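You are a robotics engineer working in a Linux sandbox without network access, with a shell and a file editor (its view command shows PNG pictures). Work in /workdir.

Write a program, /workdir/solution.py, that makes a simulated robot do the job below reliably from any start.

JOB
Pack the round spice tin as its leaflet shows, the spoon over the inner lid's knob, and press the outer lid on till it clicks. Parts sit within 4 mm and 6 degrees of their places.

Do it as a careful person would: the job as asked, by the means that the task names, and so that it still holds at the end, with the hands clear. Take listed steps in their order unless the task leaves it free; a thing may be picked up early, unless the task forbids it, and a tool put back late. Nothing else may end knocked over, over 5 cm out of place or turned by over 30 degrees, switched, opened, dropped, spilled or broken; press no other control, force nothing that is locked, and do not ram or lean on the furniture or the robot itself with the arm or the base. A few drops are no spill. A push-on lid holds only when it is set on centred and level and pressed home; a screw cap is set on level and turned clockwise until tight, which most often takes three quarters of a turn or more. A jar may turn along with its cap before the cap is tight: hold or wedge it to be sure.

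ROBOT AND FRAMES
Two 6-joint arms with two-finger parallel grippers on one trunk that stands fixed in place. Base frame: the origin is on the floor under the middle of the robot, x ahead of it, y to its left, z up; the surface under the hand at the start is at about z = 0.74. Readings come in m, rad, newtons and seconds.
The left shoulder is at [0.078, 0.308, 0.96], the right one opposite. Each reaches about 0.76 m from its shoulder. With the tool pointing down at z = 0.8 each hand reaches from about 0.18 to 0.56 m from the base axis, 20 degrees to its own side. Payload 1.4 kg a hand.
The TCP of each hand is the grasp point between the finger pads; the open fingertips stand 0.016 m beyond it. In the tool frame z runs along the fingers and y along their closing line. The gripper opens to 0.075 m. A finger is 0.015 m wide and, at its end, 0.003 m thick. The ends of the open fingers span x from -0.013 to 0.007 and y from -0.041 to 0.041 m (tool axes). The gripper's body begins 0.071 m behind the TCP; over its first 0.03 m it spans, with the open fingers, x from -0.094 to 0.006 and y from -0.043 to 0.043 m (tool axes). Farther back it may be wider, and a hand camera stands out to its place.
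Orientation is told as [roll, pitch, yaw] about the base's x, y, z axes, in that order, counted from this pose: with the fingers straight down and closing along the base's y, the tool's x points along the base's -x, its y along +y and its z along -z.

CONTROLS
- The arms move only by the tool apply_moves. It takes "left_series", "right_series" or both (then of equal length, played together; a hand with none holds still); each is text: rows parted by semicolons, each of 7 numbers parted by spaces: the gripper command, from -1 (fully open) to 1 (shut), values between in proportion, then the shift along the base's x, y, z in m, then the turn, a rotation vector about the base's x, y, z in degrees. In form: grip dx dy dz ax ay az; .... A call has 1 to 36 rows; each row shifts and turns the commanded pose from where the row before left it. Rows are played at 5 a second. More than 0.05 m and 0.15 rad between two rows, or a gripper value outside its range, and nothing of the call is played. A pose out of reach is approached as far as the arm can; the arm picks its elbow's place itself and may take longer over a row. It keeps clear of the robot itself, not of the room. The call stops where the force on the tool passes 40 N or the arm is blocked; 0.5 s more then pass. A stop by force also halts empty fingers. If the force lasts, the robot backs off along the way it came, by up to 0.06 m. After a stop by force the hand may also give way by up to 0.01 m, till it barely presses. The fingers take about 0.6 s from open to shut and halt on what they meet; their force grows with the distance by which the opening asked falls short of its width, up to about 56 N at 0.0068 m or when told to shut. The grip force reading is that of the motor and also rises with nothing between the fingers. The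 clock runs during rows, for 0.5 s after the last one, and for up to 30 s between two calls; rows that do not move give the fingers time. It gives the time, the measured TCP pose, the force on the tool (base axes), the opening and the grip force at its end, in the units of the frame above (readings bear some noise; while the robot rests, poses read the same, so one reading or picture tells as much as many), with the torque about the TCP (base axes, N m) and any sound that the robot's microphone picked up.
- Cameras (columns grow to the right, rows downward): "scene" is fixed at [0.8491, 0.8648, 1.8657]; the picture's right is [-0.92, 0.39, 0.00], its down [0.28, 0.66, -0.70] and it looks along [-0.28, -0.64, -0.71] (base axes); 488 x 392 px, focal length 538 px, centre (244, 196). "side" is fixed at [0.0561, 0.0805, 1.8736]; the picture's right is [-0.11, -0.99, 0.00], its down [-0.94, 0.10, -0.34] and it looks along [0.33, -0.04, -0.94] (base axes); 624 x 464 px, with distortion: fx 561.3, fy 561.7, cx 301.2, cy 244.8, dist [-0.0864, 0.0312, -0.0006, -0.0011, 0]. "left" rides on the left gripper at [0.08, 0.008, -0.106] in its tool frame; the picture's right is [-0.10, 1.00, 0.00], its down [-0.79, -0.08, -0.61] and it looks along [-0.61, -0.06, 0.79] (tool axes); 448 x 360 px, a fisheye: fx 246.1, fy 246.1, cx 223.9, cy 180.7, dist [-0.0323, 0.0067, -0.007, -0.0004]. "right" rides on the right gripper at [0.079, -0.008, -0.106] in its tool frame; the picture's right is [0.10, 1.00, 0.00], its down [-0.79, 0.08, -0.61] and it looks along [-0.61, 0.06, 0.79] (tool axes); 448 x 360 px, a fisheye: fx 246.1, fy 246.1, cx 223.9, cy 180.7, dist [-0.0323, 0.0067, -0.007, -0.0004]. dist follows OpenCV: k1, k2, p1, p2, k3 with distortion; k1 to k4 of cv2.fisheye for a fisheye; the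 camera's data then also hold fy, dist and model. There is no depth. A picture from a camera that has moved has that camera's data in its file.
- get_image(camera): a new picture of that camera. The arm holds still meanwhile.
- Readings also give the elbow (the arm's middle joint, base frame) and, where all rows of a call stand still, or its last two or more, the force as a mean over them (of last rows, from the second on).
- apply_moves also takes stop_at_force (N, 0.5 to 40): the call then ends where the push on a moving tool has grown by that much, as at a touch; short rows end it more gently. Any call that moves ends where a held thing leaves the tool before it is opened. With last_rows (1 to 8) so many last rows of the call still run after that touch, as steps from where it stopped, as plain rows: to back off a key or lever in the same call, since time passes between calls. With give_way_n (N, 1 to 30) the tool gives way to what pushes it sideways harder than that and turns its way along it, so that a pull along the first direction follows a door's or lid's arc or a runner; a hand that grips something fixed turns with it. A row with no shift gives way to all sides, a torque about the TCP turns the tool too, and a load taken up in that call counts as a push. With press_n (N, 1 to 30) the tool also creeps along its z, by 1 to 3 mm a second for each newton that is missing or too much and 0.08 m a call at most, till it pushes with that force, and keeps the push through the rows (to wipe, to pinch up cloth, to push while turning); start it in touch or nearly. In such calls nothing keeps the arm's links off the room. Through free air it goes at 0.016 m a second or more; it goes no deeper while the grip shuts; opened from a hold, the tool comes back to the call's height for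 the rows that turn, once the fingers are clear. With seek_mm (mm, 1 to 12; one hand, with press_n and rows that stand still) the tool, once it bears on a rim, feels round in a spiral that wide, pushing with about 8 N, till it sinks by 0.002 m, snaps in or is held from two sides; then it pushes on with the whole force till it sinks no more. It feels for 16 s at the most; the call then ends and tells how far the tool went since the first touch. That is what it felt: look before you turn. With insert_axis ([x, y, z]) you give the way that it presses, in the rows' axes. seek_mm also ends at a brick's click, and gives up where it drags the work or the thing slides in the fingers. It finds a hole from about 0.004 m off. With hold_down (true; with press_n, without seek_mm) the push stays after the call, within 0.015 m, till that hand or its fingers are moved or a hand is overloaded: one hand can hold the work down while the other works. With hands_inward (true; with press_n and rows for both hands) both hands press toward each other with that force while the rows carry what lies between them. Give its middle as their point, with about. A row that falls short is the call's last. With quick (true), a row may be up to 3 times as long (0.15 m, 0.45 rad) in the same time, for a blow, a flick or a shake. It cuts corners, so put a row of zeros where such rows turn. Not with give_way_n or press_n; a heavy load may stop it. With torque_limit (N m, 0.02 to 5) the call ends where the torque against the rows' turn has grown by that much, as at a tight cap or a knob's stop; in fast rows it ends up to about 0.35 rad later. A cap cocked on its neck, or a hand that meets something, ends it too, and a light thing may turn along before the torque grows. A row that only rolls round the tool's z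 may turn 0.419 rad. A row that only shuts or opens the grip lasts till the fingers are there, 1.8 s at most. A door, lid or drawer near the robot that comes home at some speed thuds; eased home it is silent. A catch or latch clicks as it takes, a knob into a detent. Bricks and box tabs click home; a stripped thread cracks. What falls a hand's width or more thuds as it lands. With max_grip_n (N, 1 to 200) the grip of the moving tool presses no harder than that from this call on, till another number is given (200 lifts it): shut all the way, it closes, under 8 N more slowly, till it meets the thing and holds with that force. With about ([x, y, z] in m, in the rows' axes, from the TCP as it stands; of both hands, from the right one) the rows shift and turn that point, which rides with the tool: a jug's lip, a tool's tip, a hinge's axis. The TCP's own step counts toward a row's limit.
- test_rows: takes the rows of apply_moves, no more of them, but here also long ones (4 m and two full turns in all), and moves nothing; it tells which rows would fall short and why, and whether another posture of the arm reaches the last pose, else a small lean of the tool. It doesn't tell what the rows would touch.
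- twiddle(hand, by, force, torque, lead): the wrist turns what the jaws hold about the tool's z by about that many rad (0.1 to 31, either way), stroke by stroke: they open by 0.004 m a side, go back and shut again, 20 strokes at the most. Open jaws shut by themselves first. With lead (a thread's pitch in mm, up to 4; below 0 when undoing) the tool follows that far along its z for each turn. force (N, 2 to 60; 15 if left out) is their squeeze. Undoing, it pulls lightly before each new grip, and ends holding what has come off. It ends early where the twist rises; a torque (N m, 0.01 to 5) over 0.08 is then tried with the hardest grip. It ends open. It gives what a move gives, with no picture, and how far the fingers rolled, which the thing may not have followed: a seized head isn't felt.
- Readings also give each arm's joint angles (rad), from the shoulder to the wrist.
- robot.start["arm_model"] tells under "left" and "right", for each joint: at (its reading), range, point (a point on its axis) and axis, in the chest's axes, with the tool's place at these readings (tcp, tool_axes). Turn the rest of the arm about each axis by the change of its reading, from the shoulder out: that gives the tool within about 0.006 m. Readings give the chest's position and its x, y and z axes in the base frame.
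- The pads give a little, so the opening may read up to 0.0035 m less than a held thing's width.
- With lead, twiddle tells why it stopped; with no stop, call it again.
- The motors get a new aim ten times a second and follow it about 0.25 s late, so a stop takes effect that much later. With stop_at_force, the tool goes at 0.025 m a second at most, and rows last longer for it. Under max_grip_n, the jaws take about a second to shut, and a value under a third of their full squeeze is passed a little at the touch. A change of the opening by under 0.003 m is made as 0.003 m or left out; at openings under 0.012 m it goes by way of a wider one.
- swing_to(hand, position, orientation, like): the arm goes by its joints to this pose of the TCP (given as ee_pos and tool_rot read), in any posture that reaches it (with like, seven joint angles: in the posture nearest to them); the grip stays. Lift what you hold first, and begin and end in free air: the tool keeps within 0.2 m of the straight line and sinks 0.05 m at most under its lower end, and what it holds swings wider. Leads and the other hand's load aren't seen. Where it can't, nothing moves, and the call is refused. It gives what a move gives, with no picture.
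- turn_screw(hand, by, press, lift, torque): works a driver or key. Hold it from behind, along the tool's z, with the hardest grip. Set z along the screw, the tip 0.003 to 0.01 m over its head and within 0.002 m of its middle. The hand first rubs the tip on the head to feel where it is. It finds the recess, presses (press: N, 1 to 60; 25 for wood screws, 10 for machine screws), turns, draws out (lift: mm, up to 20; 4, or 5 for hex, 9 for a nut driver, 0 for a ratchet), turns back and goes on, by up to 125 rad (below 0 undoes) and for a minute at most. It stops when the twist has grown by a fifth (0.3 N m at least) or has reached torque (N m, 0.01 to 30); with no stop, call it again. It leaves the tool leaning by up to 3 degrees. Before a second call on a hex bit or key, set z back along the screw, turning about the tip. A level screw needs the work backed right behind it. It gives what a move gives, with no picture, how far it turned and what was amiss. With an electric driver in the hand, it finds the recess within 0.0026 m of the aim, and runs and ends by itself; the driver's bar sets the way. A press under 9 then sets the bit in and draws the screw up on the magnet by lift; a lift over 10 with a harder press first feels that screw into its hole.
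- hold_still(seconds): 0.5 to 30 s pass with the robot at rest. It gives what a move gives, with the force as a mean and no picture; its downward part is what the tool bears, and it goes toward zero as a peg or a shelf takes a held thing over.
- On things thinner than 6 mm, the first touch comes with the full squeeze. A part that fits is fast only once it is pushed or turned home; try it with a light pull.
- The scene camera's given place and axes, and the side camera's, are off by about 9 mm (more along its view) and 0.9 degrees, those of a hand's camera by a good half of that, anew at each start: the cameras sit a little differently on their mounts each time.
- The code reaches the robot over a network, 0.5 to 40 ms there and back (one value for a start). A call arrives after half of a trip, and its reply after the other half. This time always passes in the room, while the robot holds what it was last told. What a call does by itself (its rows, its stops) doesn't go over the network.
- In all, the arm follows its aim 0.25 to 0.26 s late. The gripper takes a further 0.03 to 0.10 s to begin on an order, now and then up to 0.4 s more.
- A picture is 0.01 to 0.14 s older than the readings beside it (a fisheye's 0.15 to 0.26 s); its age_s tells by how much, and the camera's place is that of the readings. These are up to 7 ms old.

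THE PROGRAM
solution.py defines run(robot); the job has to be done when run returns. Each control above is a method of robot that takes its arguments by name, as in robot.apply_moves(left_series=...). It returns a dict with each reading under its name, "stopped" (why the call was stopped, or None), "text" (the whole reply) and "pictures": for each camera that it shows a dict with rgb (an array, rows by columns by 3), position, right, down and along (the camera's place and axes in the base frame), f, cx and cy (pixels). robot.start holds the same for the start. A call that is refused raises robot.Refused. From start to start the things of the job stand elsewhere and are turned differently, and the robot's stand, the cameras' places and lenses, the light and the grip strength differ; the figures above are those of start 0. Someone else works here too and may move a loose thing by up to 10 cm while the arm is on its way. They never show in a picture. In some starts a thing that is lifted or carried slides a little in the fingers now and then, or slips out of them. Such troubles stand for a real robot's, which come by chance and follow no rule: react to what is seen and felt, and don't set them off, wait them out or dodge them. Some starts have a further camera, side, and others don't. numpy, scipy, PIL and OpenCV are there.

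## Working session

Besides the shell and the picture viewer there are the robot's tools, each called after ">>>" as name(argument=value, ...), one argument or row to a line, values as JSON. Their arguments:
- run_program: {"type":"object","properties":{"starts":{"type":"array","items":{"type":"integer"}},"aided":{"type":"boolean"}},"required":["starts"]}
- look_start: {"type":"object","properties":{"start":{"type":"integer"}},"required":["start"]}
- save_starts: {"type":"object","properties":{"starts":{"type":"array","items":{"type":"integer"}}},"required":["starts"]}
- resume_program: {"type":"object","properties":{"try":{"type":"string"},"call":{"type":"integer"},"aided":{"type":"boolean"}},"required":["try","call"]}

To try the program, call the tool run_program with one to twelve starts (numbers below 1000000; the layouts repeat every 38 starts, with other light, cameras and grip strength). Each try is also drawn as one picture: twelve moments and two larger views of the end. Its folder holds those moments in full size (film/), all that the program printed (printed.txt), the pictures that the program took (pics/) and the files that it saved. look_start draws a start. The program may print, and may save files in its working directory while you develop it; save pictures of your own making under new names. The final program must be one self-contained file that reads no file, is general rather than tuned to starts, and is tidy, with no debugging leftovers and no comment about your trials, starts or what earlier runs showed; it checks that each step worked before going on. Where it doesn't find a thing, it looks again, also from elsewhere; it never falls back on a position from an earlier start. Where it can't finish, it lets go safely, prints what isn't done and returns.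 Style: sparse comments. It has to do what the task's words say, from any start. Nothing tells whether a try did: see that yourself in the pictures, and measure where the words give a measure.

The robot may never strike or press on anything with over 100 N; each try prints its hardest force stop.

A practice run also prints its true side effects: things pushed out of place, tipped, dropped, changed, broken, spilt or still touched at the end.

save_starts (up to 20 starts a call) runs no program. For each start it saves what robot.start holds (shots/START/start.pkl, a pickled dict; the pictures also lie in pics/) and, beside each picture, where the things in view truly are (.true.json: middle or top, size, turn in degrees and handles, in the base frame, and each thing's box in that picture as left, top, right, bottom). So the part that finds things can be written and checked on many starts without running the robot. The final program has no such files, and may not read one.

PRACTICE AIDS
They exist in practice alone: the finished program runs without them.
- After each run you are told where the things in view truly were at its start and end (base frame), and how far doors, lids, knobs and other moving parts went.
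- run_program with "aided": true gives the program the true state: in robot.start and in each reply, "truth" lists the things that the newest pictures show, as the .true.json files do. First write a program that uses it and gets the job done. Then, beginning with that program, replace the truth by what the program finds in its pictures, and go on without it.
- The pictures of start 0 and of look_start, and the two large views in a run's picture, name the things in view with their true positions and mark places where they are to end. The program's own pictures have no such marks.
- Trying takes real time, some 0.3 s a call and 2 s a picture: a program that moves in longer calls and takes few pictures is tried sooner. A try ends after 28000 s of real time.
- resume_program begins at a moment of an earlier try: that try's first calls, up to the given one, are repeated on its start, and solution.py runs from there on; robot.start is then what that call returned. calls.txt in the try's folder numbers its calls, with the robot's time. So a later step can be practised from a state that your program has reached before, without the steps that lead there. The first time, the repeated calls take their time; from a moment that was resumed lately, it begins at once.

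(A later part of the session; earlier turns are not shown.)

```bash
cd /workdir && cat src/00_head.py src/10_geometry.py src/20_picture.py
```

```text
"""Pack the round spice tin: seven cups, the inner lid, the spoon and the outer lid."""
import collections
import copy
import itertools

import cv2
import numpy as np
from scipy.optimize import linear_sum_assignment
from scipy.spatial.transform import Rotation

TABLE = 0.74
UP = np.array([0.0, 0.0, 1.0])
DOWN_POSE = np.diag([-1.0, 1.0, -1.0])
SIDE = {"right": 1.0, "left": -1.0}
OPEN = 0.075
FINGERTIP = np.array([0.002, 0.0, 0.016])


# ---------------------------------------------------------------- geometry

def rx(a):
    c, s = np.cos(a), np.sin(a)
    return np.array([[1, 0, 0], [0, c, -s], [0, s, c]])


def ry(a):
    c, s = np.cos(a), np.sin(a)
    return np.array([[c, 0, s], [0, 1, 0], [-s, 0, c]])


def rz(a):
    c, s = np.cos(a), np.sin(a)
    return np.array([[c, -s, 0], [s, c, 0], [0, 0, 1]])


def turn(vector):
    return cv2.Rodrigues(np.asarray(vector, float))[0]


def turn_vector(R):
    return Rotation.from_matrix(R).as_rotvec()


def norm(v):
    return float(np.linalg.norm(v))


def unit(v):
    return v / (np.linalg.norm(v, axis=-1, keepdims=True) + 1e-12)


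def wrap(a):
    return (a + np.pi) % (2 * np.pi) - np.pi


def along(angle):
    return np.array([np.cos(angle), np.sin(angle)])


def bearing(v):
    return float(np.arctan2(v[1], v[0]))


def at(xy, z):
    return np.array([xy[0], xy[1], z])


def circle(radius, z, n):
    a = (np.arange(n) + 0.5) * 2 * np.pi / n
    return np.stack([radius * np.cos(a), radius * np.sin(a), np.full(n, z)], 1)


def tilt(R):
    return float(np.arccos(np.clip(R[2, 2], -1, 1)))


def tool_axes(heading, pitch=0.0):
    """Fingers down, then leant by pitch so that they point toward the heading."""
    return rz(heading) @ ry(-pitch) @ DOWN_POSE


class Pose:
    def __init__(self, p, R=np.eye(3)):
        self.p, self.R = np.array(p, float), np.array(R, float)

    def __matmul__(self, other):
        return Pose(self.out(other.p), self.R @ other.R)

    def inv(self):
        return Pose(-self.R.T @ self.p, self.R.T)

    def out(self, points):
        return points @ self.R.T + self.p

    def into(self, points):
        return (points - self.p) @ self.R

    def moved(self, shift, rotation=(0, 0, 0)):
        return Pose(self.p + shift, turn(rotation) @ self.R)


# ---------------------------------------------------------------- arm model

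JOINT_LOW = np.array([-2.583, -1.5359, 0.0349, -1.5359, 0.0349, -2.0595])
JOINT_HIGH = np.array([3.019, 2.0595, 3.0543, 1.5359, 3.1067, 2.0595])
UPPER_ARM, FOREARM, WRIST = 0.264, np.array([-0.06, 0.0, 0.245]), 0.074
HAND = np.array([0.044, 0.0, 0.1662])


def shoulder(hand):
    return np.array([0.06, -0.3 * SIDE[hand], 0.96])


def chain(hand, q):
    """The tool's pose, and a point on each joint's axis with that axis."""
    s = SIDE[hand]
    p, R = shoulder(hand), rz(s * q[0])
    points, axes = [p], [s * UP]
    for angle, link in zip(q[1:4], ([0.02, 0, 0], [0, 0, UPPER_ARM], FOREARM)):
        p = p + R @ link
        R = R @ ry(angle)
        points.append(p)
        axes.append(R[:, 1])
    p = p + WRIST * R[:, 2]
    R = R @ rx(s * (q[4] - np.pi / 2))
    points += [p, p]
    axes += [s * R[:, 0], s * R[:, 2]]
    R = R @ rz(s * q[5])
    return Pose(p + R @ HAND, R), np.array(points), np.array(axes)


def forward(hand, q):
    return chain(hand, q)[0]


def inverse(hand, pose):
    """The joints for a pose; the elbow is straight if that is out of reach."""
    s = SIDE[hand]
    w = pose.p - pose.R @ HAND - shoulder(hand)
    swing = bearing(w)
    M = rz(-swing) @ pose.R
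    slope, lean = np.arctan2(M[0, 2], M[2, 2]) % (2 * np.pi), -np.arcsin(M[1, 2])
    roll = bearing((rx(-lean) @ ry(-slope) @ M)[:, 0])
    u, v = norm(w[:2]) - 0.02 - WRIST * np.sin(slope), w[2] - WRIST * np.cos(slope)
    length = norm(FOREARM)
    c = np.clip((u * u + v * v - UPPER_ARM ** 2 - length ** 2) / (2 * UPPER_ARM * length), -1, 1)
    bend = np.arccos(c)
    q2 = np.arctan2(u, v) - np.arctan2(length * np.sin(bend), UPPER_ARM + length * c)
    q3 = bend + np.arctan2(-FOREARM[0], FOREARM[2])
    return np.array([s * swing, q2, q3, slope - q2 - q3, np.pi / 2 + s * lean, s * roll])


# ---------------------------------------------------------------- pictures

# One finger in the tool frame, y counted from its inner face: outer edge, end, inner edge.
FINGER_OUTLINE = np.array([
    [4.9, 15.7, -24], [5.4, 11.7, -16], [5.8, 8.0, -8], [6.3, 6.2, 0], [7.3, 2.6, 16], [7.3, 0, 16],
    [-3.5, 0, 16], [-11.2, 0, 8], [-17.7, 0, 0], [-23.0, 0, -8]]) / 1000
FINGER_TIP_HULL = np.vstack([FINGER_OUTLINE, [[5, 0, -24], [-34, 0, -24]] / np.array(1000)])
FINGER_ROOT_HULL = np.array([
    [5, 16, -24], [5, 0, -24], [-34, 0, -24], [5, 27, -52], [5, 0, -66], [5, 27, -64],
    [-90, 0, -60], [-90, 20, -66]]) / 1000
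FINGER_BLUR = np.array([-0.0005, 0.0, -0.002])
BODY_HULL = np.array([[x, y, z] for x in (-94, 8) for y in (-50, 0, 50) for z in (-67, -100)]) / 1000


def camera_mount(hand):
    s = SIDE[hand]
    look = unit(np.array([-0.6094, 0.06 * s, 0.7906]))
    right = np.array([0.0979 * s, 0.9952, 0.0])
    right = unit(right - look * (look @ right))
    return Pose([0.0795, -0.0079 * s, -0.107], np.stack([right, np.cross(look, right), look], 1))


# Brightness, warmth and greenness from log colours, so that shade changes only the first.
FEATURES = np.array([[1 / 3, 1, -1], [1 / 3, 0, 2], [1 / 3, -1, -1]], np.float32)
BRIGHTER, DARKER, WARMER = (1, 0, 0), (-1, 0, 0), (0, 1, 0)
BLUER = (1, -0.5, -1 / 6)


def sample(image, uv):
    uv = uv.astype(np.float32)
    flat = uv if uv.ndim == 3 else uv.reshape(1, -1, 2)
    out = cv2.remap(image, flat, None, cv2.INTER_LINEAR, borderMode=cv2.BORDER_REPLICATE)
    return out.reshape(uv.shape[:-1] + image.shape[2:])


class Picture:
    def __init__(self, data):
        self.rgb = np.asarray(data["rgb"], np.float32)
        self.smooth = cv2.GaussianBlur(self.rgb, (0, 0), 0.7)
        self.level = cv2.GaussianBlur(self.rgb, (0, 0), 3.0) + 14
        self.pose = Pose(data["position"], np.stack([data["right"], data["down"], data["along"]], 1))
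        self.f = np.array([data["f"], data.get("fy", data["f"])])
        self.centre = np.array([data["cx"], data["cy"]])
        self.model, self.dist = data.get("model"), data.get("dist")
        self.fields, self.free = {}, np.zeros(self.rgb.shape[:2], np.uint8)
        self.free[2:-2, 2:-2] = 1
        if self.model == "fisheye":
            v, u = np.indices(self.free.shape)
            self.free[np.hypot(u - self.centre[0], v - self.centre[1]) > 0.97 * self.f[0]] = 0

    def pixels(self, C):
        """Picture coordinates of points given in the camera's frame."""
        if self.model == "fisheye":
            r = np.hypot(C[..., 0], C[..., 1]) + 1e-12
            t = np.minimum(np.arctan2(r, C[..., 2]), 1.4)
            s, k = t * t, self.dist
            plane = C[..., :2] * (t * (1 + s * (k[0] + s * (k[1] + s * (k[2] + s * k[3])))) / r)[..., None]
        else:
            plane = C[..., :2] / np.maximum(C[..., 2:], 1e-3)
            if self.dist is not None:
                k1, k2, p1, p2, k3 = self.dist
                x, y = plane[..., 0], plane[..., 1]
                s = np.minimum(x * x + y * y, 1.0)
                k = 1 + s * (k1 + s * (k2 + s * k3))
                plane = np.stack([x * k + 2 * p1 * x * y + p2 * (s + 2 * x * x),
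                                  y * k + 2 * p2 * x * y + p1 * (s + 2 * y * y)], -1)
        return plane * self.f + self.centre

    def project(self, points):
        return self.pixels(self.pose.into(points))

    def cells(self, uv):
        """Row and column of the nearest pixels."""
        return tuple(np.clip(uv[..., 1 - k] + 0.5, 0, self.free.shape[k] - 1).astype(int) for k in (0, 1))

    def shows(self, uv):
        return self.free[self.cells(uv)] > 0

    def edge_field(self, contrast, blur):
        """For each pixel and each of 16 directions: is there an edge of that contrast near?"""
        if (contrast, blur) not in self.fields:
            slope = np.stack([cv2.Sobel(self.smooth, cv2.CV_32F, *d) / 8 / self.level @ FEATURES
                              for d in ((1, 0), (0, 1))], -1)
            ways = circle(1.0, 0.0, 16) @ rz(np.pi / 16)
            if contrast is not None:
                slope = np.array(contrast, np.float32, ndmin=2) @ slope
            across, power = slope @ ways[:, :2].T.astype(np.float32), (slope ** 2).sum((2, 3))[..., None]
            share = ((across if contrast is None else np.maximum(across, 0)) ** 2).sum(2) / (power + 1e-9)
            field = (share ** 4 - (0.2 if contrast is None else 0.1)) * power / (power + 0.05 ** 2)
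            self.fields[contrast, blur] = cv2.GaussianBlur(field * self.free[..., None], (0, 0), blur)
        return self.fields[contrast, blur]

    def cover(self, C):
        """Blank out what the convex body with the corners C (camera frame) hides."""
        if C[:, 2].min() < 0.005:
            return
        C = np.concatenate([C * k + C[:, None] * (1 - k) for k in (0.25, 0.5)]).reshape(-1, 3) if len(C) < 20 else C
        hull = cv2.convexHull(np.round(self.pixels(C)).astype(np.int32))
        cv2.fillConvexPoly(self.free, hull, 0)
        cv2.polylines(self.free, [hull], True, 0, 5)

    def cover_gripper(self, mount, width):
        self.cover(mount.into(BODY_HULL))
        for side, hull in itertools.product((-1, 1), (FINGER_TIP_HULL, FINGER_ROOT_HULL)):
            self.cover(mount.into((hull + [0, width / 2, 0]) * [1, side, 1]))


class Outline:
    """Points of an edge in a body's frame, with its direction there and the way out of the body.

    contrast weighs the change of the colour features outward across the edge (of several the strongest
    counts, None takes any change), facing bounds how squarely a point may face the eye, and blur shifts the edge, in pixels.
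    An outline that does not tell helps a fit, but is no evidence that the thing is there.
    """

    def __init__(self, points, tangents, outward, contrast=None, facing=(-1, 1), blur=0.0, tells=True):
        self.points, self.tangents, self.outward = points, tangents, outward
        self.contrast, self.facing, self.blur, self.tells = contrast, facing, blur, tells

    def only(self, keep):
        part = copy.copy(self)
        part.points, part.tangents, part.outward = self.points[keep], self.tangents[keep], self.outward[keep]
        return part

    def faces(self, eye):
        facing = (unit(eye - self.points) * self.outward).sum(1)
        return (facing >= self.facing[0]) & (facing <= self.facing[1])


def round_outline(radius, z, n, x=0.0, **kind):
    """A circle's outline; a radius below zero makes it that of a hole."""
    outward = circle(1.0, 0.0, n)
    return Outline(circle(radius, z, n) + [x, 0, 0], np.cross(UP, outward), outward, **kind)


def straight_outline(segments, spacing, **kind):
    """The outline of segments (from, to, outward)."""
    pieces = []
    for a, b, outward in np.array(segments, float):
        n = max(2, int(norm(b - a) / spacing))
        pieces += [(a + (b - a) * (k + 0.5) / n, unit(b - a), outward) for k in range(n)]
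    return Outline(*np.array(pieces).transpose(1, 0, 2), **kind)


def edge_normals(picture, outline, C, R):
    """Pixels and outward normals of an outline whose points are at C and axes are R in the camera frame."""
    uv = picture.pixels(C)
    turned = np.swapaxes(R, -1, -2)
    normal = unit(picture.pixels(C + 1e-4 * outline.tangents @ turned) - uv)[..., ::-1] * [1, -1]
    side = (np.cross(outline.tangents, outline.outward) @ turned * C).sum(-1)
    return uv, normal * -np.sign(side)[..., None]


def edge_profiles(picture, outline, pose, reach):
    """Edge strength along the outline's normals in the picture; pose is the body's in the camera frame."""
    C = pose.out(outline.points)
    uv, normal = edge_normals(picture, outline, C, pose.R)
    tangent = normal[:, ::-1] * [1, -1]
    steps = np.arange(-np.ceil(2 * reach) / 2, reach + 0.1, 0.5)
    line = uv[:, None] + (steps[:, None] + outline.blur) * normal[:, None]
    change = sum(sample(picture.smooth, line + (k * tangent + 0.6 * normal)[:, None])
                 - sample(picture.smooth, line + (k * tangent - 0.6 * normal)[:, None]) for k in (-1, 1))
    change = (change / 2.4 / sample(picture.level, line)) @ FEATURES
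    if outline.contrast is None:
        power = np.linalg.norm(change, axis=-1)
    else:
        power = np.maximum((change @ np.array(outline.contrast, np.float32, ndmin=2).T).max(-1), 0)
    seen = picture.shows(uv) & (C[:, 2] > 0.01)
    return uv, normal, steps, power * picture.shows(line) * seen[:, None], seen


def edge_votes(picture, outlines, p, R, blur):
    """For many poses (p, R, camera frame) at once: the mean support of the outlines, 0 to 1."""
    if len(p) > 2000:
        R = np.broadcast_to(R, (len(p), 3, 3))
        return np.concatenate([edge_votes(picture, outlines, p[k:k + 2000], R[k:k + 2000], blur)
                               for k in range(0, len(p), 2000)])
    total, seen, count = 0.0, 0, 0
    for outline in outlines:
        C = outline.points @ np.swapaxes(R, -1, -2) + p[:, None]
        uv, normal = edge_normals(picture, outline, C, R)
        field, (v, u) = picture.edge_field(outline.contrast, blur), picture.cells(uv)
        way = np.round(np.arctan2(normal[..., 1], normal[..., 0]) / (2 * np.pi) * 16).astype(int) % 16
        shown = (picture.free[v, u] > 0) & (C[..., 2] > 0.01)
        total, seen, count = total + (field[v, u, way] * shown).sum(1), seen + shown.sum(1), count + u.shape[1]
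    return total / np.maximum(seen, 0.7 * count)


def twist_between(a, b):
    return np.r_[b.p - a.p, cv2.Rodrigues(b.R @ a.R.T)[0][:, 0]]


class Fit:
    """Fit of outlines to the edges in one picture, under a Gaussian prior of the unknowns x.

    poses(x) gives the pose in the camera's frame for each outline. Each outline may also be
    off by a fraction of a pixel as a whole, in size and place.
    """

    def __init__(self, picture, outlines, poses, mean, covariance, start=None, widest=12.0):
        n, root = len(mean), np.linalg.cholesky(covariance)
        z = np.zeros(n + 3 * len(outlines))
        if start is not None:
            z[:n] = np.linalg.solve(root, start - mean)
        x = mean + root @ z[:n]
        here = poses(x)
        slopes = np.array([[twist_between(a, b) for a, b in zip(here, poses(x + step))] for step in root.T * 0.1]) * 10
        doubt = [np.sqrt(np.mean((self.measure(picture, outline, pose, 1)[0] @ slopes[:, i].T) ** 2) * n)
                 for i, (outline, pose) in enumerate(zip(outlines, here))]
        reaches = np.clip(2 * np.array(doubt) + 1.5, 2, widest)
        for _ in range(int(np.log(reaches.max() / 2) / 0.35) + 3):
            rows = []
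            for i, (outline, pose) in enumerate(zip(outlines, poses(mean + root @ z[:n]))):
                J, normal, offset, weight, seen = self.measure(picture, outline, pose, reaches[i])
                own = np.zeros((len(J), len(z) - n))
                own[:, 3 * i:3 * i + 3] = np.c_[np.full(len(J), 0.25), 0.15 * normal]
                rows.append((np.c_[J @ slopes[:, i].T, own], offset - own @ z[n:], weight, seen))
            J, offset, weight = (np.concatenate([row[k] for row in rows]) for k in range(3))
            scale, step = np.repeat(reaches, [len(row[0]) for row in rows]), np.zeros(len(z))
            for share in (1, 0.5, 0.3, 0.3):
                w = weight / (1 + ((offset - J @ step) / (share * scale)) ** 2) ** 2
                H = J.T @ (w[:, None] * J) + np.eye(len(z))
                step = np.linalg.solve(H, J.T @ (w * offset) - z)
            z, reaches = z + step, np.maximum(0.7 * reaches, 2)
        self.x, self.strain = mean + root @ z[:n], float(z @ z)
        self.covariance = root @ np.linalg.inv(H)[:n, :n] @ root.T
        self.seen = np.array([row[3].sum() for row in rows])
        self.found = np.array([((np.abs(o - j @ step) < 0.9) & (w > 0.25)).sum() for j, o, w, _ in rows])
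        self.match = self.found / np.maximum(self.seen, 1)

    @staticmethod
    def measure(picture, outline, pose, reach):
        uv, normal, steps, power, seen = edge_profiles(picture, outline, pose, reach + 1)
        peak = np.zeros_like(power)
        peak[:, 1:-1] = power[:, 1:-1] * (power[:, 1:-1] > power[:, :-2]) * (power[:, 1:-1] >= power[:, 2:])
        k = np.clip((np.sqrt(peak) * np.exp(-(steps / reach) ** 2)).argmax(1), 1, len(steps) - 2)
        i = np.arange(len(k))
        before, top, after = power[i, k - 1], power[i, k], power[i, k + 1]
        offset = steps[k] + 0.25 * np.clip((after - before) / (2 * top - before - after + 1e-9), -1, 1)
        weight = peak[i, k] ** 2 / (peak[i, k] ** 2 + 0.05 ** 2) * (before * after > 0)
        C = pose.out(outline.points)
        slope = np.stack([((picture.pixels(C + step) - uv) * normal).sum(1) for step in np.eye(3) * 1e-5], 1) * 1e5
        return np.c_[slope, np.cross(C - pose.p, slope)], normal, offset, weight, seen


def finger_outline(side, width):
    corners = (FINGER_OUTLINE + [0, width / 2, 0]) * [1, side, 1]
    segments = [(a, b, [0, side * np.sign(b[2] - a[2]), a[2] == b[2]])
                for a, b in zip(corners, corners[1:]) if norm((b - a)[1:]) > 0]
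    return straight_outline(segments, 0.002, contrast=BRIGHTER)


def calibrate_mount(hand, picture, width):
    """The camera's true pose in the tool frame, from the outline of the open fingers."""
    nominal = camera_mount(hand)
    fingers = [finger_outline(side, width) for side in (-1, 1)]

    def poses(x):
        return [nominal.moved(x[:3], x[3:]).inv()] * 2

    def votes(shift):
        pose = nominal.moved(shift).inv()
        return sum(np.minimum(edge_profiles(picture, f, pose, 2)[3].max(1), 0.2).sum() for f in fingers)

    grid = np.arange(-0.014, 0.0141, 0.002)
    shifts = [nominal.R @ [u, v, w] for u in grid for v in grid for w in (-0.007, 0, 0.007)]
    fit = Fit(picture, fingers, poses, np.zeros(6), np.diag([0.005] * 3 + [0.003] * 3) ** 2,
              np.r_[max(shifts, key=votes), 0, 0, 0], 5)
    return nominal.moved(fit.x[:3] + FINGER_BLUR, fit.x[3:]), float(fit.match.mean())
```

```bash
cd /workdir && cat src/30_belief.py src/40_arm.py
```

```text
# ---------------------------------------------------------------- what is known

class Belief:
    """One Gaussian over the arms' errors and the things' places, in named slots."""

    def __init__(self):
        self.mean, self.covariance, self.slots = np.zeros(0), np.zeros((0, 0)), {}

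    def __getitem__(self, key):
        return self.mean[self.slots[key]]

    def spread(self, key):
        return np.sqrt(np.diag(self.covariance)[self.slots[key]])

    def reset(self, key, spread):
        if key not in self.slots:
            more = len(spread)
            self.slots[key] = len(self.mean) + np.arange(more)
            self.mean, self.covariance = np.pad(self.mean, (0, more)), np.pad(self.covariance, (0, more))
        self.fade(key, spread, 0.0)

    def fade(self, key, spread, keep=1.0):
        i = self.slots[key]
        keep = np.broadcast_to(keep, i.shape)
        self.mean[i] *= keep
        self.covariance[i] *= keep[:, None]
        self.covariance[:, i] *= keep
        self.covariance[i, i] += np.square(spread)

    def index(self, keys):
        return np.concatenate([self.slots[key] for key in keys])

    def values(self, i, x):
        mean = self.mean.copy()
        mean[i] = x
        return {key: mean[slot] for key, slot in self.slots.items()}

    def condition(self, i, mean, covariance):
        before = self.covariance[np.ix_(i, i)]
        gain = np.linalg.solve(before, self.covariance[i]).T
        self.mean += gain @ (mean - self.mean[i])
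        self.covariance += gain @ (covariance - before) @ gain.T
        self.covariance = (self.covariance + self.covariance.T) / 2


def slack(across=0.0, height=0.0, tilt=0.0, yaw=0.0):
    return np.maximum([across, across, height, tilt, tilt, yaw], 1e-5)


class Grip:
    """Where the fingertips take a thing: at (x, z) in its frame and so deep beyond that.

    turns are the hand's headings relative to the thing (any, if None), and pitches bounds its pitch.
    """

    def __init__(self, x, z, width, opening, force, turns=None, pitches=(-1.0, 1.0), depth=0.0, cost=0.0):
        self.point, self.width, self.opening, self.force = np.array([x, 0, z]), width, opening, force
        self.turns, self.pitches, self.depth, self.cost = turns, pitches, depth, cost

    def hold(self, turned, pitch):
        """The tool's pose in the thing's frame."""
        R = tool_axes(turned, pitch)
        return Pose(self.point - R @ (FINGERTIP - self.depth * UP), R)


class Shape:
    """Edges to fit (on the table, in the hand and in the tin), of which so many have to match.

    The solids are upright cylinders (x, radius, bottom, top).
    """

    def __init__(self, outlines, solids, grips=(), telling=1, held=None):
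        self.outlines, self.held, self.packed = outlines, held or outlines, outlines
        self.solids, self.grips, self.telling = solids, grips, telling
        self.radius = max([x + radius for x, radius, _, _ in solids], default=0.0)
        self.height = max([top for _, _, _, top in solids], default=0.0)
        self.hull = np.reshape([circle(radius, z, 12) + [x, 0, 0] for x, radius, *ends in solids for z in ends], (-1, 3))


class Thing:
    """A part: it stands on the table, or rides on its carrier (the tin or a hand)."""

    def __init__(self, belief, name, shape):
        self.belief, self.name, self.shape = belief, name, shape
        self.carrier = self.rest = None
        self.doubted, self.sightings, self.colours = False, 0, []

    @property
    def known(self):
        return self.rest is not None

    @property
    def outlines(self):
        if self.carrier is None:
            return self.shape.outlines
        return self.shape.held if isinstance(self.carrier, Arm) else self.shape.packed

    @property
    def keys(self):
        return [self.name] + (self.carrier.keys if self.carrier else [])

    def local_at(self, values):
        return self.rest @ Pose(values[self.name][:3], turn(values[self.name][3:]))

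    def pose_at(self, values):
        return self.carrier.pose_at(values) @ self.local_at(values) if self.carrier else self.local_at(values)

    @property
    def local(self):
        return self.local_at(self.belief)

    @property
    def pose(self):
        return self.pose_at(self.belief)

    @property
    def xy(self):
        return self.pose.p[:2]

    @property
    def frame(self):
        """The pose, without the turn about its own axis if the thing is round."""
        pose = self.pose
        return pose if self.shape is SPOON else Pose(pose.p, turn(unit(np.cross(UP, pose.R[:, 2])) * tilt(pose.R)))

    @property
    def hull(self):
        return self.pose.out(self.shape.hull)

    def put(self, pose, spread, carrier=None):
        self.carrier, self.rest = carrier, carrier.pose.inv() @ pose if carrier else pose
        self.belief.reset(self.name, spread)

    def loosen(self, spread):
        self.belief.fade(self.name, spread)

    def hides(self, points, eye):
        """Which of the points (base frame) this thing hides from the eye."""
        pose = self.pose
        P, E = pose.into(points), pose.into(eye)
        ray, hidden = E - P, np.zeros(len(P), bool)
        rise = np.maximum(ray[:, 2], 1e-6)
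        for x, radius, bottom, top in self.shape.solids:
            start = P[:, :2] - [x, 0]
            first, last = np.clip((bottom - P[:, 2]) / rise, 0, 1), np.clip((top - P[:, 2]) / rise, 0, 1)
            nearest = np.clip(-(start * ray[:, :2]).sum(1) / ((ray[:, :2] ** 2).sum(1) + 1e-12), first, last)
            through = np.linalg.norm(start + nearest[:, None] * ray[:, :2], axis=1) < radius + 0.0015
            if self.shape is TIN:
                leaves = np.linalg.norm(start + last[:, None] * ray[:, :2], axis=1) > radius - 0.003
                through = np.where(np.linalg.norm(start, axis=1) < radius, leaves, through)
            hidden |= through & (P[:, 2] < top - 0.002)
        return hidden


NEAR, FAR = (0.0, 1), (-1, 0.15)
TIN = Shape([round_outline(0.0902, 0.056, 140, contrast=(WARMER, (0.25, 0, 0)))], [(0, 0.090, 0, 0.056)])
# In the leaflet's order: the colour features against the table, and the contrast from the spice to steel.
SPICES = {"salt": ((0.2, -0.51, -0.14), None),
          "fenugreek": ((-0.6, -0.08, 0.67), (0.4, -0.3, -0.7)),
          "chilli": ((-0.8, 0.69, -0.92), (0.3, -0.6, 0.4)),
          "turmeric": ((-0.5, 1.16, 1.0), (0.1, -0.5, -0.35)),
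          "pepper": ((-1.15, -0.43, -0.16), (1, 0, 0)),
          "coriander": ((-0.2, -0.08, 0.05), (0.8, -1, -0.4)),
          "cumin": ((-0.8, 0.13, -0.05), (0.8, -0.6, -0.1))}
CUP_RADIUS, CUP_HEIGHT = 0.028, 0.042
CUP_GRIP = Grip(0, 0.035, 0.055, OPEN, 30)
SIDE_GRIPS = [Grip(0, z, 0.054, OPEN, 30, pitches=(-2.2, 2.2), depth=0.008, cost=cost) for z, cost in ((0.024, 0), (0.034, 2))]


def cup_shape(to_steel):
    """The rim from inside and outside, and the edges of the coloured band."""
    def rim(radius, contrast, **kind):
        return round_outline(radius, CUP_HEIGHT, 48, contrast=contrast, **kind)

    if to_steel is None:
        edges = held = [rim(0.0278, WARMER), rim(0.0278, DARKER)]
        to_steel = (-0.5, 1, 0)
    else:
        edges = held = [rim(0.0265, to_steel, blur=-0.85), rim(0.0278, WARMER, facing=(-1, 0))]
    if to_steel[0] > 0.5:
        # Under the hand the far rim mirrors the black gripper and looks as dark as the spice.
        held = [rim(0.0265, to_steel, blur=-0.85, facing=(-0.4, 1)), rim(0.0278, to_steel, facing=(-1, -0.6))]
    band = [round_outline(0.0267, z, 40, contrast=tuple(sign * c for c in to_steel), facing=(0.3, 1), tells=False)
            for z, sign in ((0.0306, -1), (0.014, 1))]
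    return Shape(edges + band, [(0, CUP_RADIUS, 0, CUP_HEIGHT)], [CUP_GRIP], held=held + band)


CUPS = {name: cup_shape(to_steel) for name, (_, to_steel) in SPICES.items()}
INNER_LID = Shape([round_outline(0.0862, 0.0033, 120, contrast=WARMER, blur=-0.3),
                   round_outline(0.0076, 0.003, 20, contrast=BRIGHTER, facing=NEAR, blur=-0.5),
                   round_outline(0.0078, 0.0205, 20, contrast=BRIGHTER, facing=FAR, blur=-0.2)],
                  [(0, 0.086, 0, 0.003), (0, 0.0075, 0, 0.022)], [Grip(0, 0.008, 0.015, 0.042, 45)], 3)
INNER_LID.packed = [round_outline(0.0862, 0.002, 120, contrast=DARKER)] + INNER_LID.outlines[1:]
OUTER_LID = Shape([round_outline(0.0898, 0.0249, 100, contrast=WARMER, facing=(-0.45, 1), blur=-0.25),
                   round_outline(0.0872, 0.0286, 100, facing=(-1, -0.45), blur=-0.1),
                   round_outline(0.0935, 0.0122, 100, contrast=WARMER, facing=(-0.1, 1)),
                   round_outline(0.0150, 0.0487, 32, contrast=BRIGHTER, facing=FAR)],
                  [(0, 0.094, 0, 0.012), (0, 0.090, 0, 0.030), (0, 0.015, 0, 0.050)], [Grip(0, 0.036, 0.030, 0.058, 56)], 3)
BOWL = 0.055
ENDWISE = np.radians([0, 25, -25, 50, -50, 180, 155, -155, 130, -130])
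SPOON = Shape([round_outline(0.0127, 0.008, 32, facing=FAR), round_outline(0.0127, 0.0, 32, facing=NEAR, blur=-0.5),
               round_outline(-0.009, 0.008, 24, facing=FAR, blur=0.6), round_outline(-0.009, 0.001, 24, facing=NEAR),
               round_outline(0.0141, 0.014, 32, BOWL, facing=(-1, 0.4)),
               straight_outline([[(0.015, y, 0.006), (0.039, y, 0.006), (0, np.sign(y), 0)]
                                 for y in (-0.0047, 0.0047)], 0.002, blur=0.45)],
              [(0, 0.0125, 0, 0.008), (0.027, 0.014, 0, 0.002), (BOWL, 0.015, 0, 0.014)],
              [Grip(0.024, 0.002, 0.009, 0.030, 45, [0.0], (-0.01, 0.8)),
               Grip(0.027, 0.002, 0.009, 0.030, 45, [np.pi], (-0.2, 0.55)),
               Grip(BOWL, 0.006, 0.028, 0.050, 30, ENDWISE, cost=1.5), Grip(0, 0.002, 0.025, 0.047, 30, ENDWISE, cost=1.0)], 5)
# The leaflet's frame has its origin in the middle of the lower edge and x pointing into the stand.
LEAFLET_HALF, LEAFLET_DEPTH, LEAFLET_HEIGHT = 0.21, 0.193, 0.265
LEAFLET = Shape([straight_outline([[(0, -LEAFLET_HALF, 0.003), (0, LEAFLET_HALF, 0.003), (-1, 0, 0)]] + [
    [(0, y, 0.003), (LEAFLET_DEPTH / 2, y, LEAFLET_HEIGHT / 2), (0, np.sign(y), 0)]
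    for y in (-LEAFLET_HALF, LEAFLET_HALF)], 0.012, contrast=WARMER)], [])

# ---------------------------------------------------------------- arms

class Trouble(Exception):
    """A step did not work; the text says which."""


# Sections of a finger in the tool frame: z, front and back in x, thickness.
FINGER_SECTIONS = np.array([[16, -3.5, 7.3, 2.6], [8, -11.2, 6.8, 4.4], [0, -17.7, 6.3, 6.2], [-8, -23, 5.8, 8],
                            [-24, -34, 5, 15.7], [-52, -78, 5, 27], [-62, -92, 5, 27]]) / 1000
HAND_BODY = np.array([*itertools.product(np.linspace(-94, 6, 5), np.linspace(-48, 48, 4), [-69]),
                      *itertools.product((-100, 20), (-50, 50), (-110, -190)),
                      *itertools.product((50, 66, 96), (-22, 0, 22), (-95, -125))]) / 1000
MID_POSTURE = np.array([0.4, 0.6, 1.3, 1.0, 1.57, 0.0])
# How an arm differs from its readings, in mm and mrad. The rows are the joints' offsets, their change
# with posture, gear play, passing drift, and the errors of the flange and of the stand.
ARM_BIAS = np.array([[1.1, 7.0, -2.6, 0, 0, 0], [-1.6, 3.4, -3.3, -11.3, -11.5, -1.8], [2.7, 1.9, 1.3, 1.2, 1.9, 1.9],
                     [0, 0, 0, 0, 0, 0], [-0.8, 0, -0.9, -1.3, -1.6, -1.3], [-2.2, 0, -2.8, 4.1, -13.6, 0.4]]) / 1000
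ARM_SPREAD = np.array([[2.5, 4, 4, 35, 35, 35], [2.5, 4, 3, 3, 4, 2], [1.7, 0.7, 0.7, 0.7, 1, 2.5],
                       [2, 1.6, 1, 2.3, 1.6, 2.9], [0.6, 0.6, 0.8, 3, 3, 5], [1.5, 2, 1.5, 3, 3.5, 1]]) / 1000
PLAY, DRIFT = ARM_BIAS[2], ARM_SPREAD[3]
# The joints' stiffness (N m / rad), how far friction lets them trail their aim, and the least turn worth making.
STIFFNESS = np.array([80.0, 80, 80, 10, 10, 10])
FRICTION = np.array([4, 18, 9, 11, 8, 6.5]) / 1000
LEAST_TURN = np.array([0.8, 1.5, 2, 3, 2, 4]) / 1000
FASTEST = np.array([0.12, 0.07, 0.11, 0.11, 0.14, 0.14])


def heading_of(hand, pose):
    """The tool's heading, within half a turn of the way from the shoulder to it."""
    outward = bearing(pose.p - shoulder(hand))
    return outward + wrap(bearing(pose.R[:, 1]) - np.pi / 2 - outward)


def line(hand, a, b, step):
    """Poses from a to b that turn about the vertical, so that a load stays upright."""
    first, last = heading_of(hand, a), heading_of(hand, b)
    lean = rz(-first) @ a.R
    change = turn_vector(rz(-last) @ b.R @ lean.T)
    n = int(max(norm(b.p - a.p) / step, np.hypot(last - first, norm(change)) / 0.13)) + 1
    return [Pose(a.p + (b.p - a.p) * k, rz(first + (last - first) * k) @ turn(change * k) @ lean)
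            for k in np.arange(1, n + 1) / n]


class Arm:
    """Moves one hand in the true frame, through the estimate of how it differs from its readings."""

    def __init__(self, robot, belief, hand):
        self.robot, self.belief, self.hand, self.keys = robot, belief, hand, [hand]
        belief.reset(hand, ARM_SPREAD.ravel())
        self.q, self.lag, self.sag = None, np.zeros(6), np.zeros(6)
        self.grip, self.load, self.held_width = -1.0, None, None
        self.read(robot.start)
        self.aim, self.command = self.reading, self.q
        self.mount, self.stopped, self.snapped = camera_mount(hand), None, False

    def read(self, reply):
        rotation = Rotation.from_euler("xyz", reply[self.hand + "_tool_rot"]).as_matrix()
        self.reading = Pose(reply[self.hand + "_ee_pos"], rotation @ DOWN_POSE)
        self.width, self.force = reply[self.hand + "_grip_width"], np.array(reply[self.hand + "_wrist_force"])
        q = inverse(self.hand, self.reading)
        if q[2] < 0.5:
            q = np.delete(reply[self.hand + "_joint angles"], 2)
        if self.q is not None:
            self.lag = np.clip(self.lag - (q - self.q) / PLAY, -1, 1)
            keep, spread = np.ones(36), np.zeros(36)
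            keep[18:24] = np.exp(-np.abs(q - self.q) / 0.08 - 0.05)
            spread[18:24] = DRIFT * np.sqrt(1 - keep[18:24] ** 2)
            self.belief.fade(self.hand, spread, keep)
        self.q = q

    @staticmethod
    def faults(errors):
        """The joints' offsets, gains and play, the flange's pose, and the stand's shift and turn."""
        offset, gain, play, drift, flange, stand = errors.reshape(6, 6) + ARM_BIAS
        # The wrist's errors are largely made up for at the shoulder.
        swing, shift = [0.29 * offset[4], 0, 0, 0, 0, 0], [0.26 * offset[3], 0, 0]
        return offset + drift + swing, gain, play, flange, stand[:3] + shift, stand[3:]

    def true_pose(self, q, lag, errors):
        offset, gain, play, flange, shift, lean = self.faults(errors)
        pose = forward(self.hand, q + offset + gain * (q - MID_POSTURE) + lag * play) @ Pose(flange[:3], turn(flange[3:]))
        return Pose(shoulder(self.hand) + shift, turn(lean)) @ pose.moved(-shoulder(self.hand))

    def pose_at(self, values):
        return self.true_pose(self.q, self.lag, values[self.hand])

    @property
    def pose(self):
        return self.pose_at(self.belief)

    def rough_joints(self, pose):
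        offset, *_, shift, _ = self.faults(self.belief[self.hand])
        return inverse(self.hand, Pose(pose.p - shift, pose.R)) - offset

    def joints_for(self, pose):
        """The joints' readings, gear play aside, at which the tool truly is at this pose."""
        goal = pose
        for _ in range(3):
            miss = twist_between(self.true_pose(self.rough_joints(goal), 0.0, self.belief[self.hand]), pose)
            goal = goal.moved(miss[:3], miss[3:])
        return self.rough_joints(goal)

    def strain(self, pose, margin=0.06):
        """How awkward a pose is for the joints; infinite if it is out of reach or puts the hand on the table."""
        q = self.rough_joints(pose)
        play = np.r_[np.minimum(q - JOINT_LOW, JOINT_HIGH - q), (q[2] - 0.5) / 2]
        if play.min() < margin or pose.out(HAND_BODY)[:, 2].min() < TABLE + 0.012:
            return np.inf
        return float((np.maximum(0.25 - play, 0) ** 2).sum() / 0.01 + (q[5] / 1.5) ** 2 + ((q[4] - np.pi / 2) / 0.6) ** 2)

    def play(self, commands, rest=3, **options):
        """Send joint angles as rows, and then rest for so many rows."""
        rows = []
        for command in np.clip(commands, JOINT_LOW + 0.005, JOINT_HIGH - 0.005) if len(commands) else ():
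            steps = int(np.abs((command - self.command) / FASTEST).max()) + 1
            for q in np.linspace(self.command, command, steps + 1)[1:]:
                aim = forward(self.hand, q)
                step, self.aim, self.command = twist_between(self.aim, aim), aim, q
                n = int(max(norm(step[:3]) / 0.048, norm(step[3:]) / 0.145)) + 1
                rows += ["%.4f %.6f %.6f %.6f %.4f %.4f %.4f" % (self.grip, *step[:3] / n, *np.degrees(step[3:]) / n)] * n
        rows += ["%.4f 0 0 0 0 0 0" % self.grip] * rest
        for i in range(0, len(rows), 36):
            reply = self.robot.apply_moves(**{self.hand + "_series": "; ".join(rows[i:i + 36])}, **options)
            self.read(reply)
            self.snapped |= "snap" in reply["text"] or "click" in reply["text"]
            self.stopped = reply["stopped"] or ("out of reach" if "out of reach" in reply["text"] else None)
            if self.stopped:
                self.aim, self.command = self.reading, self.q
                break
        if self.load:
            self.load.loosen(slack(0.0003, 0.0003, 0.004, 0.002))
            if abs(self.width - self.held_width) > 0.005 and self.grip == 1:
                raise Trouble("it slipped from the fingers")

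    def move(self, *poses, step=0.012):
        """Go through these poses, each joint aimed so far ahead as its friction holds it back."""
        start, q, commands, way = self.pose, self.q + self.lag * PLAY, [], np.zeros(6)
        for a, b in zip((start, *poses), poses):
            for goal in map(self.joints_for, line(self.hand, a, b, step)):
                moving = np.abs(goal - q) > LEAST_TURN
                way, q = np.where(moving, np.sign(goal - q), way), np.where(moving, goal, q)
                if not commands:
                    commands.append(self.q + self.sag + 0.7 * way * FRICTION)
                commands.append(np.where(way, q + way * (FRICTION + PLAY), self.q) + self.sag)
        self.play(commands)
        held_up = poses[-1].p[2] < start.p[2] and self.miss(poses[-1])[2] < -0.004
        if not self.stopped and not (held_up and norm(poses[-1].p - start.p) < 0.06):
            surprise = np.clip(commands[-1] - self.q - self.sag - way * FRICTION, -0.012, 0.012) * (way != 0)
            self.sag = np.clip(self.sag + 0.3 * surprise, -0.03, 0.03)

    def travel(self, *poses):
        self.move(*poses, step=0.03 if self.load else 0.045)
        if norm(self.pose.p - poses[-1].p) > 0.025:
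            raise Trouble(f"the {self.hand} arm was stopped on its way ({self.stopped})")

    def miss(self, pose):
        """How far the foot of the load, or else the fingertips, are from their place at this pose of the tool."""
        here = self.pose
        point = here.into(self.load.pose.p) if self.load else FINGERTIP
        return pose.out(point) - here.out(point)

    def settle(self, pose, across, height, tries=4):
        for attempt in range(tries + 1):
            miss = self.miss(pose)
            there = norm(miss[:2]) < across and abs(miss[2]) < height
            if there or attempt == tries:
                return there
            self.move(pose)

    def push(self, point, force):
        """Push with this force at a point that the hand bears on, where the arm stands."""
        _, points, axes = chain(self.hand, self.q)
        give = np.cross(axes, point - points) @ force / STIFFNESS
        command = self.q + self.sag + give + np.clip(give, -FRICTION, FRICTION)
        self.play(np.linspace(self.command, command, 5)[1:])

    def open(self, width=OPEN):
        self.grip = float(np.clip(1 - 2 * width / OPEN, -1, 1))
        self.play([], rest=4)

    def shut(self, force):
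        self.grip = 1.0
        self.play([], rest=8, max_grip_n=force)
```

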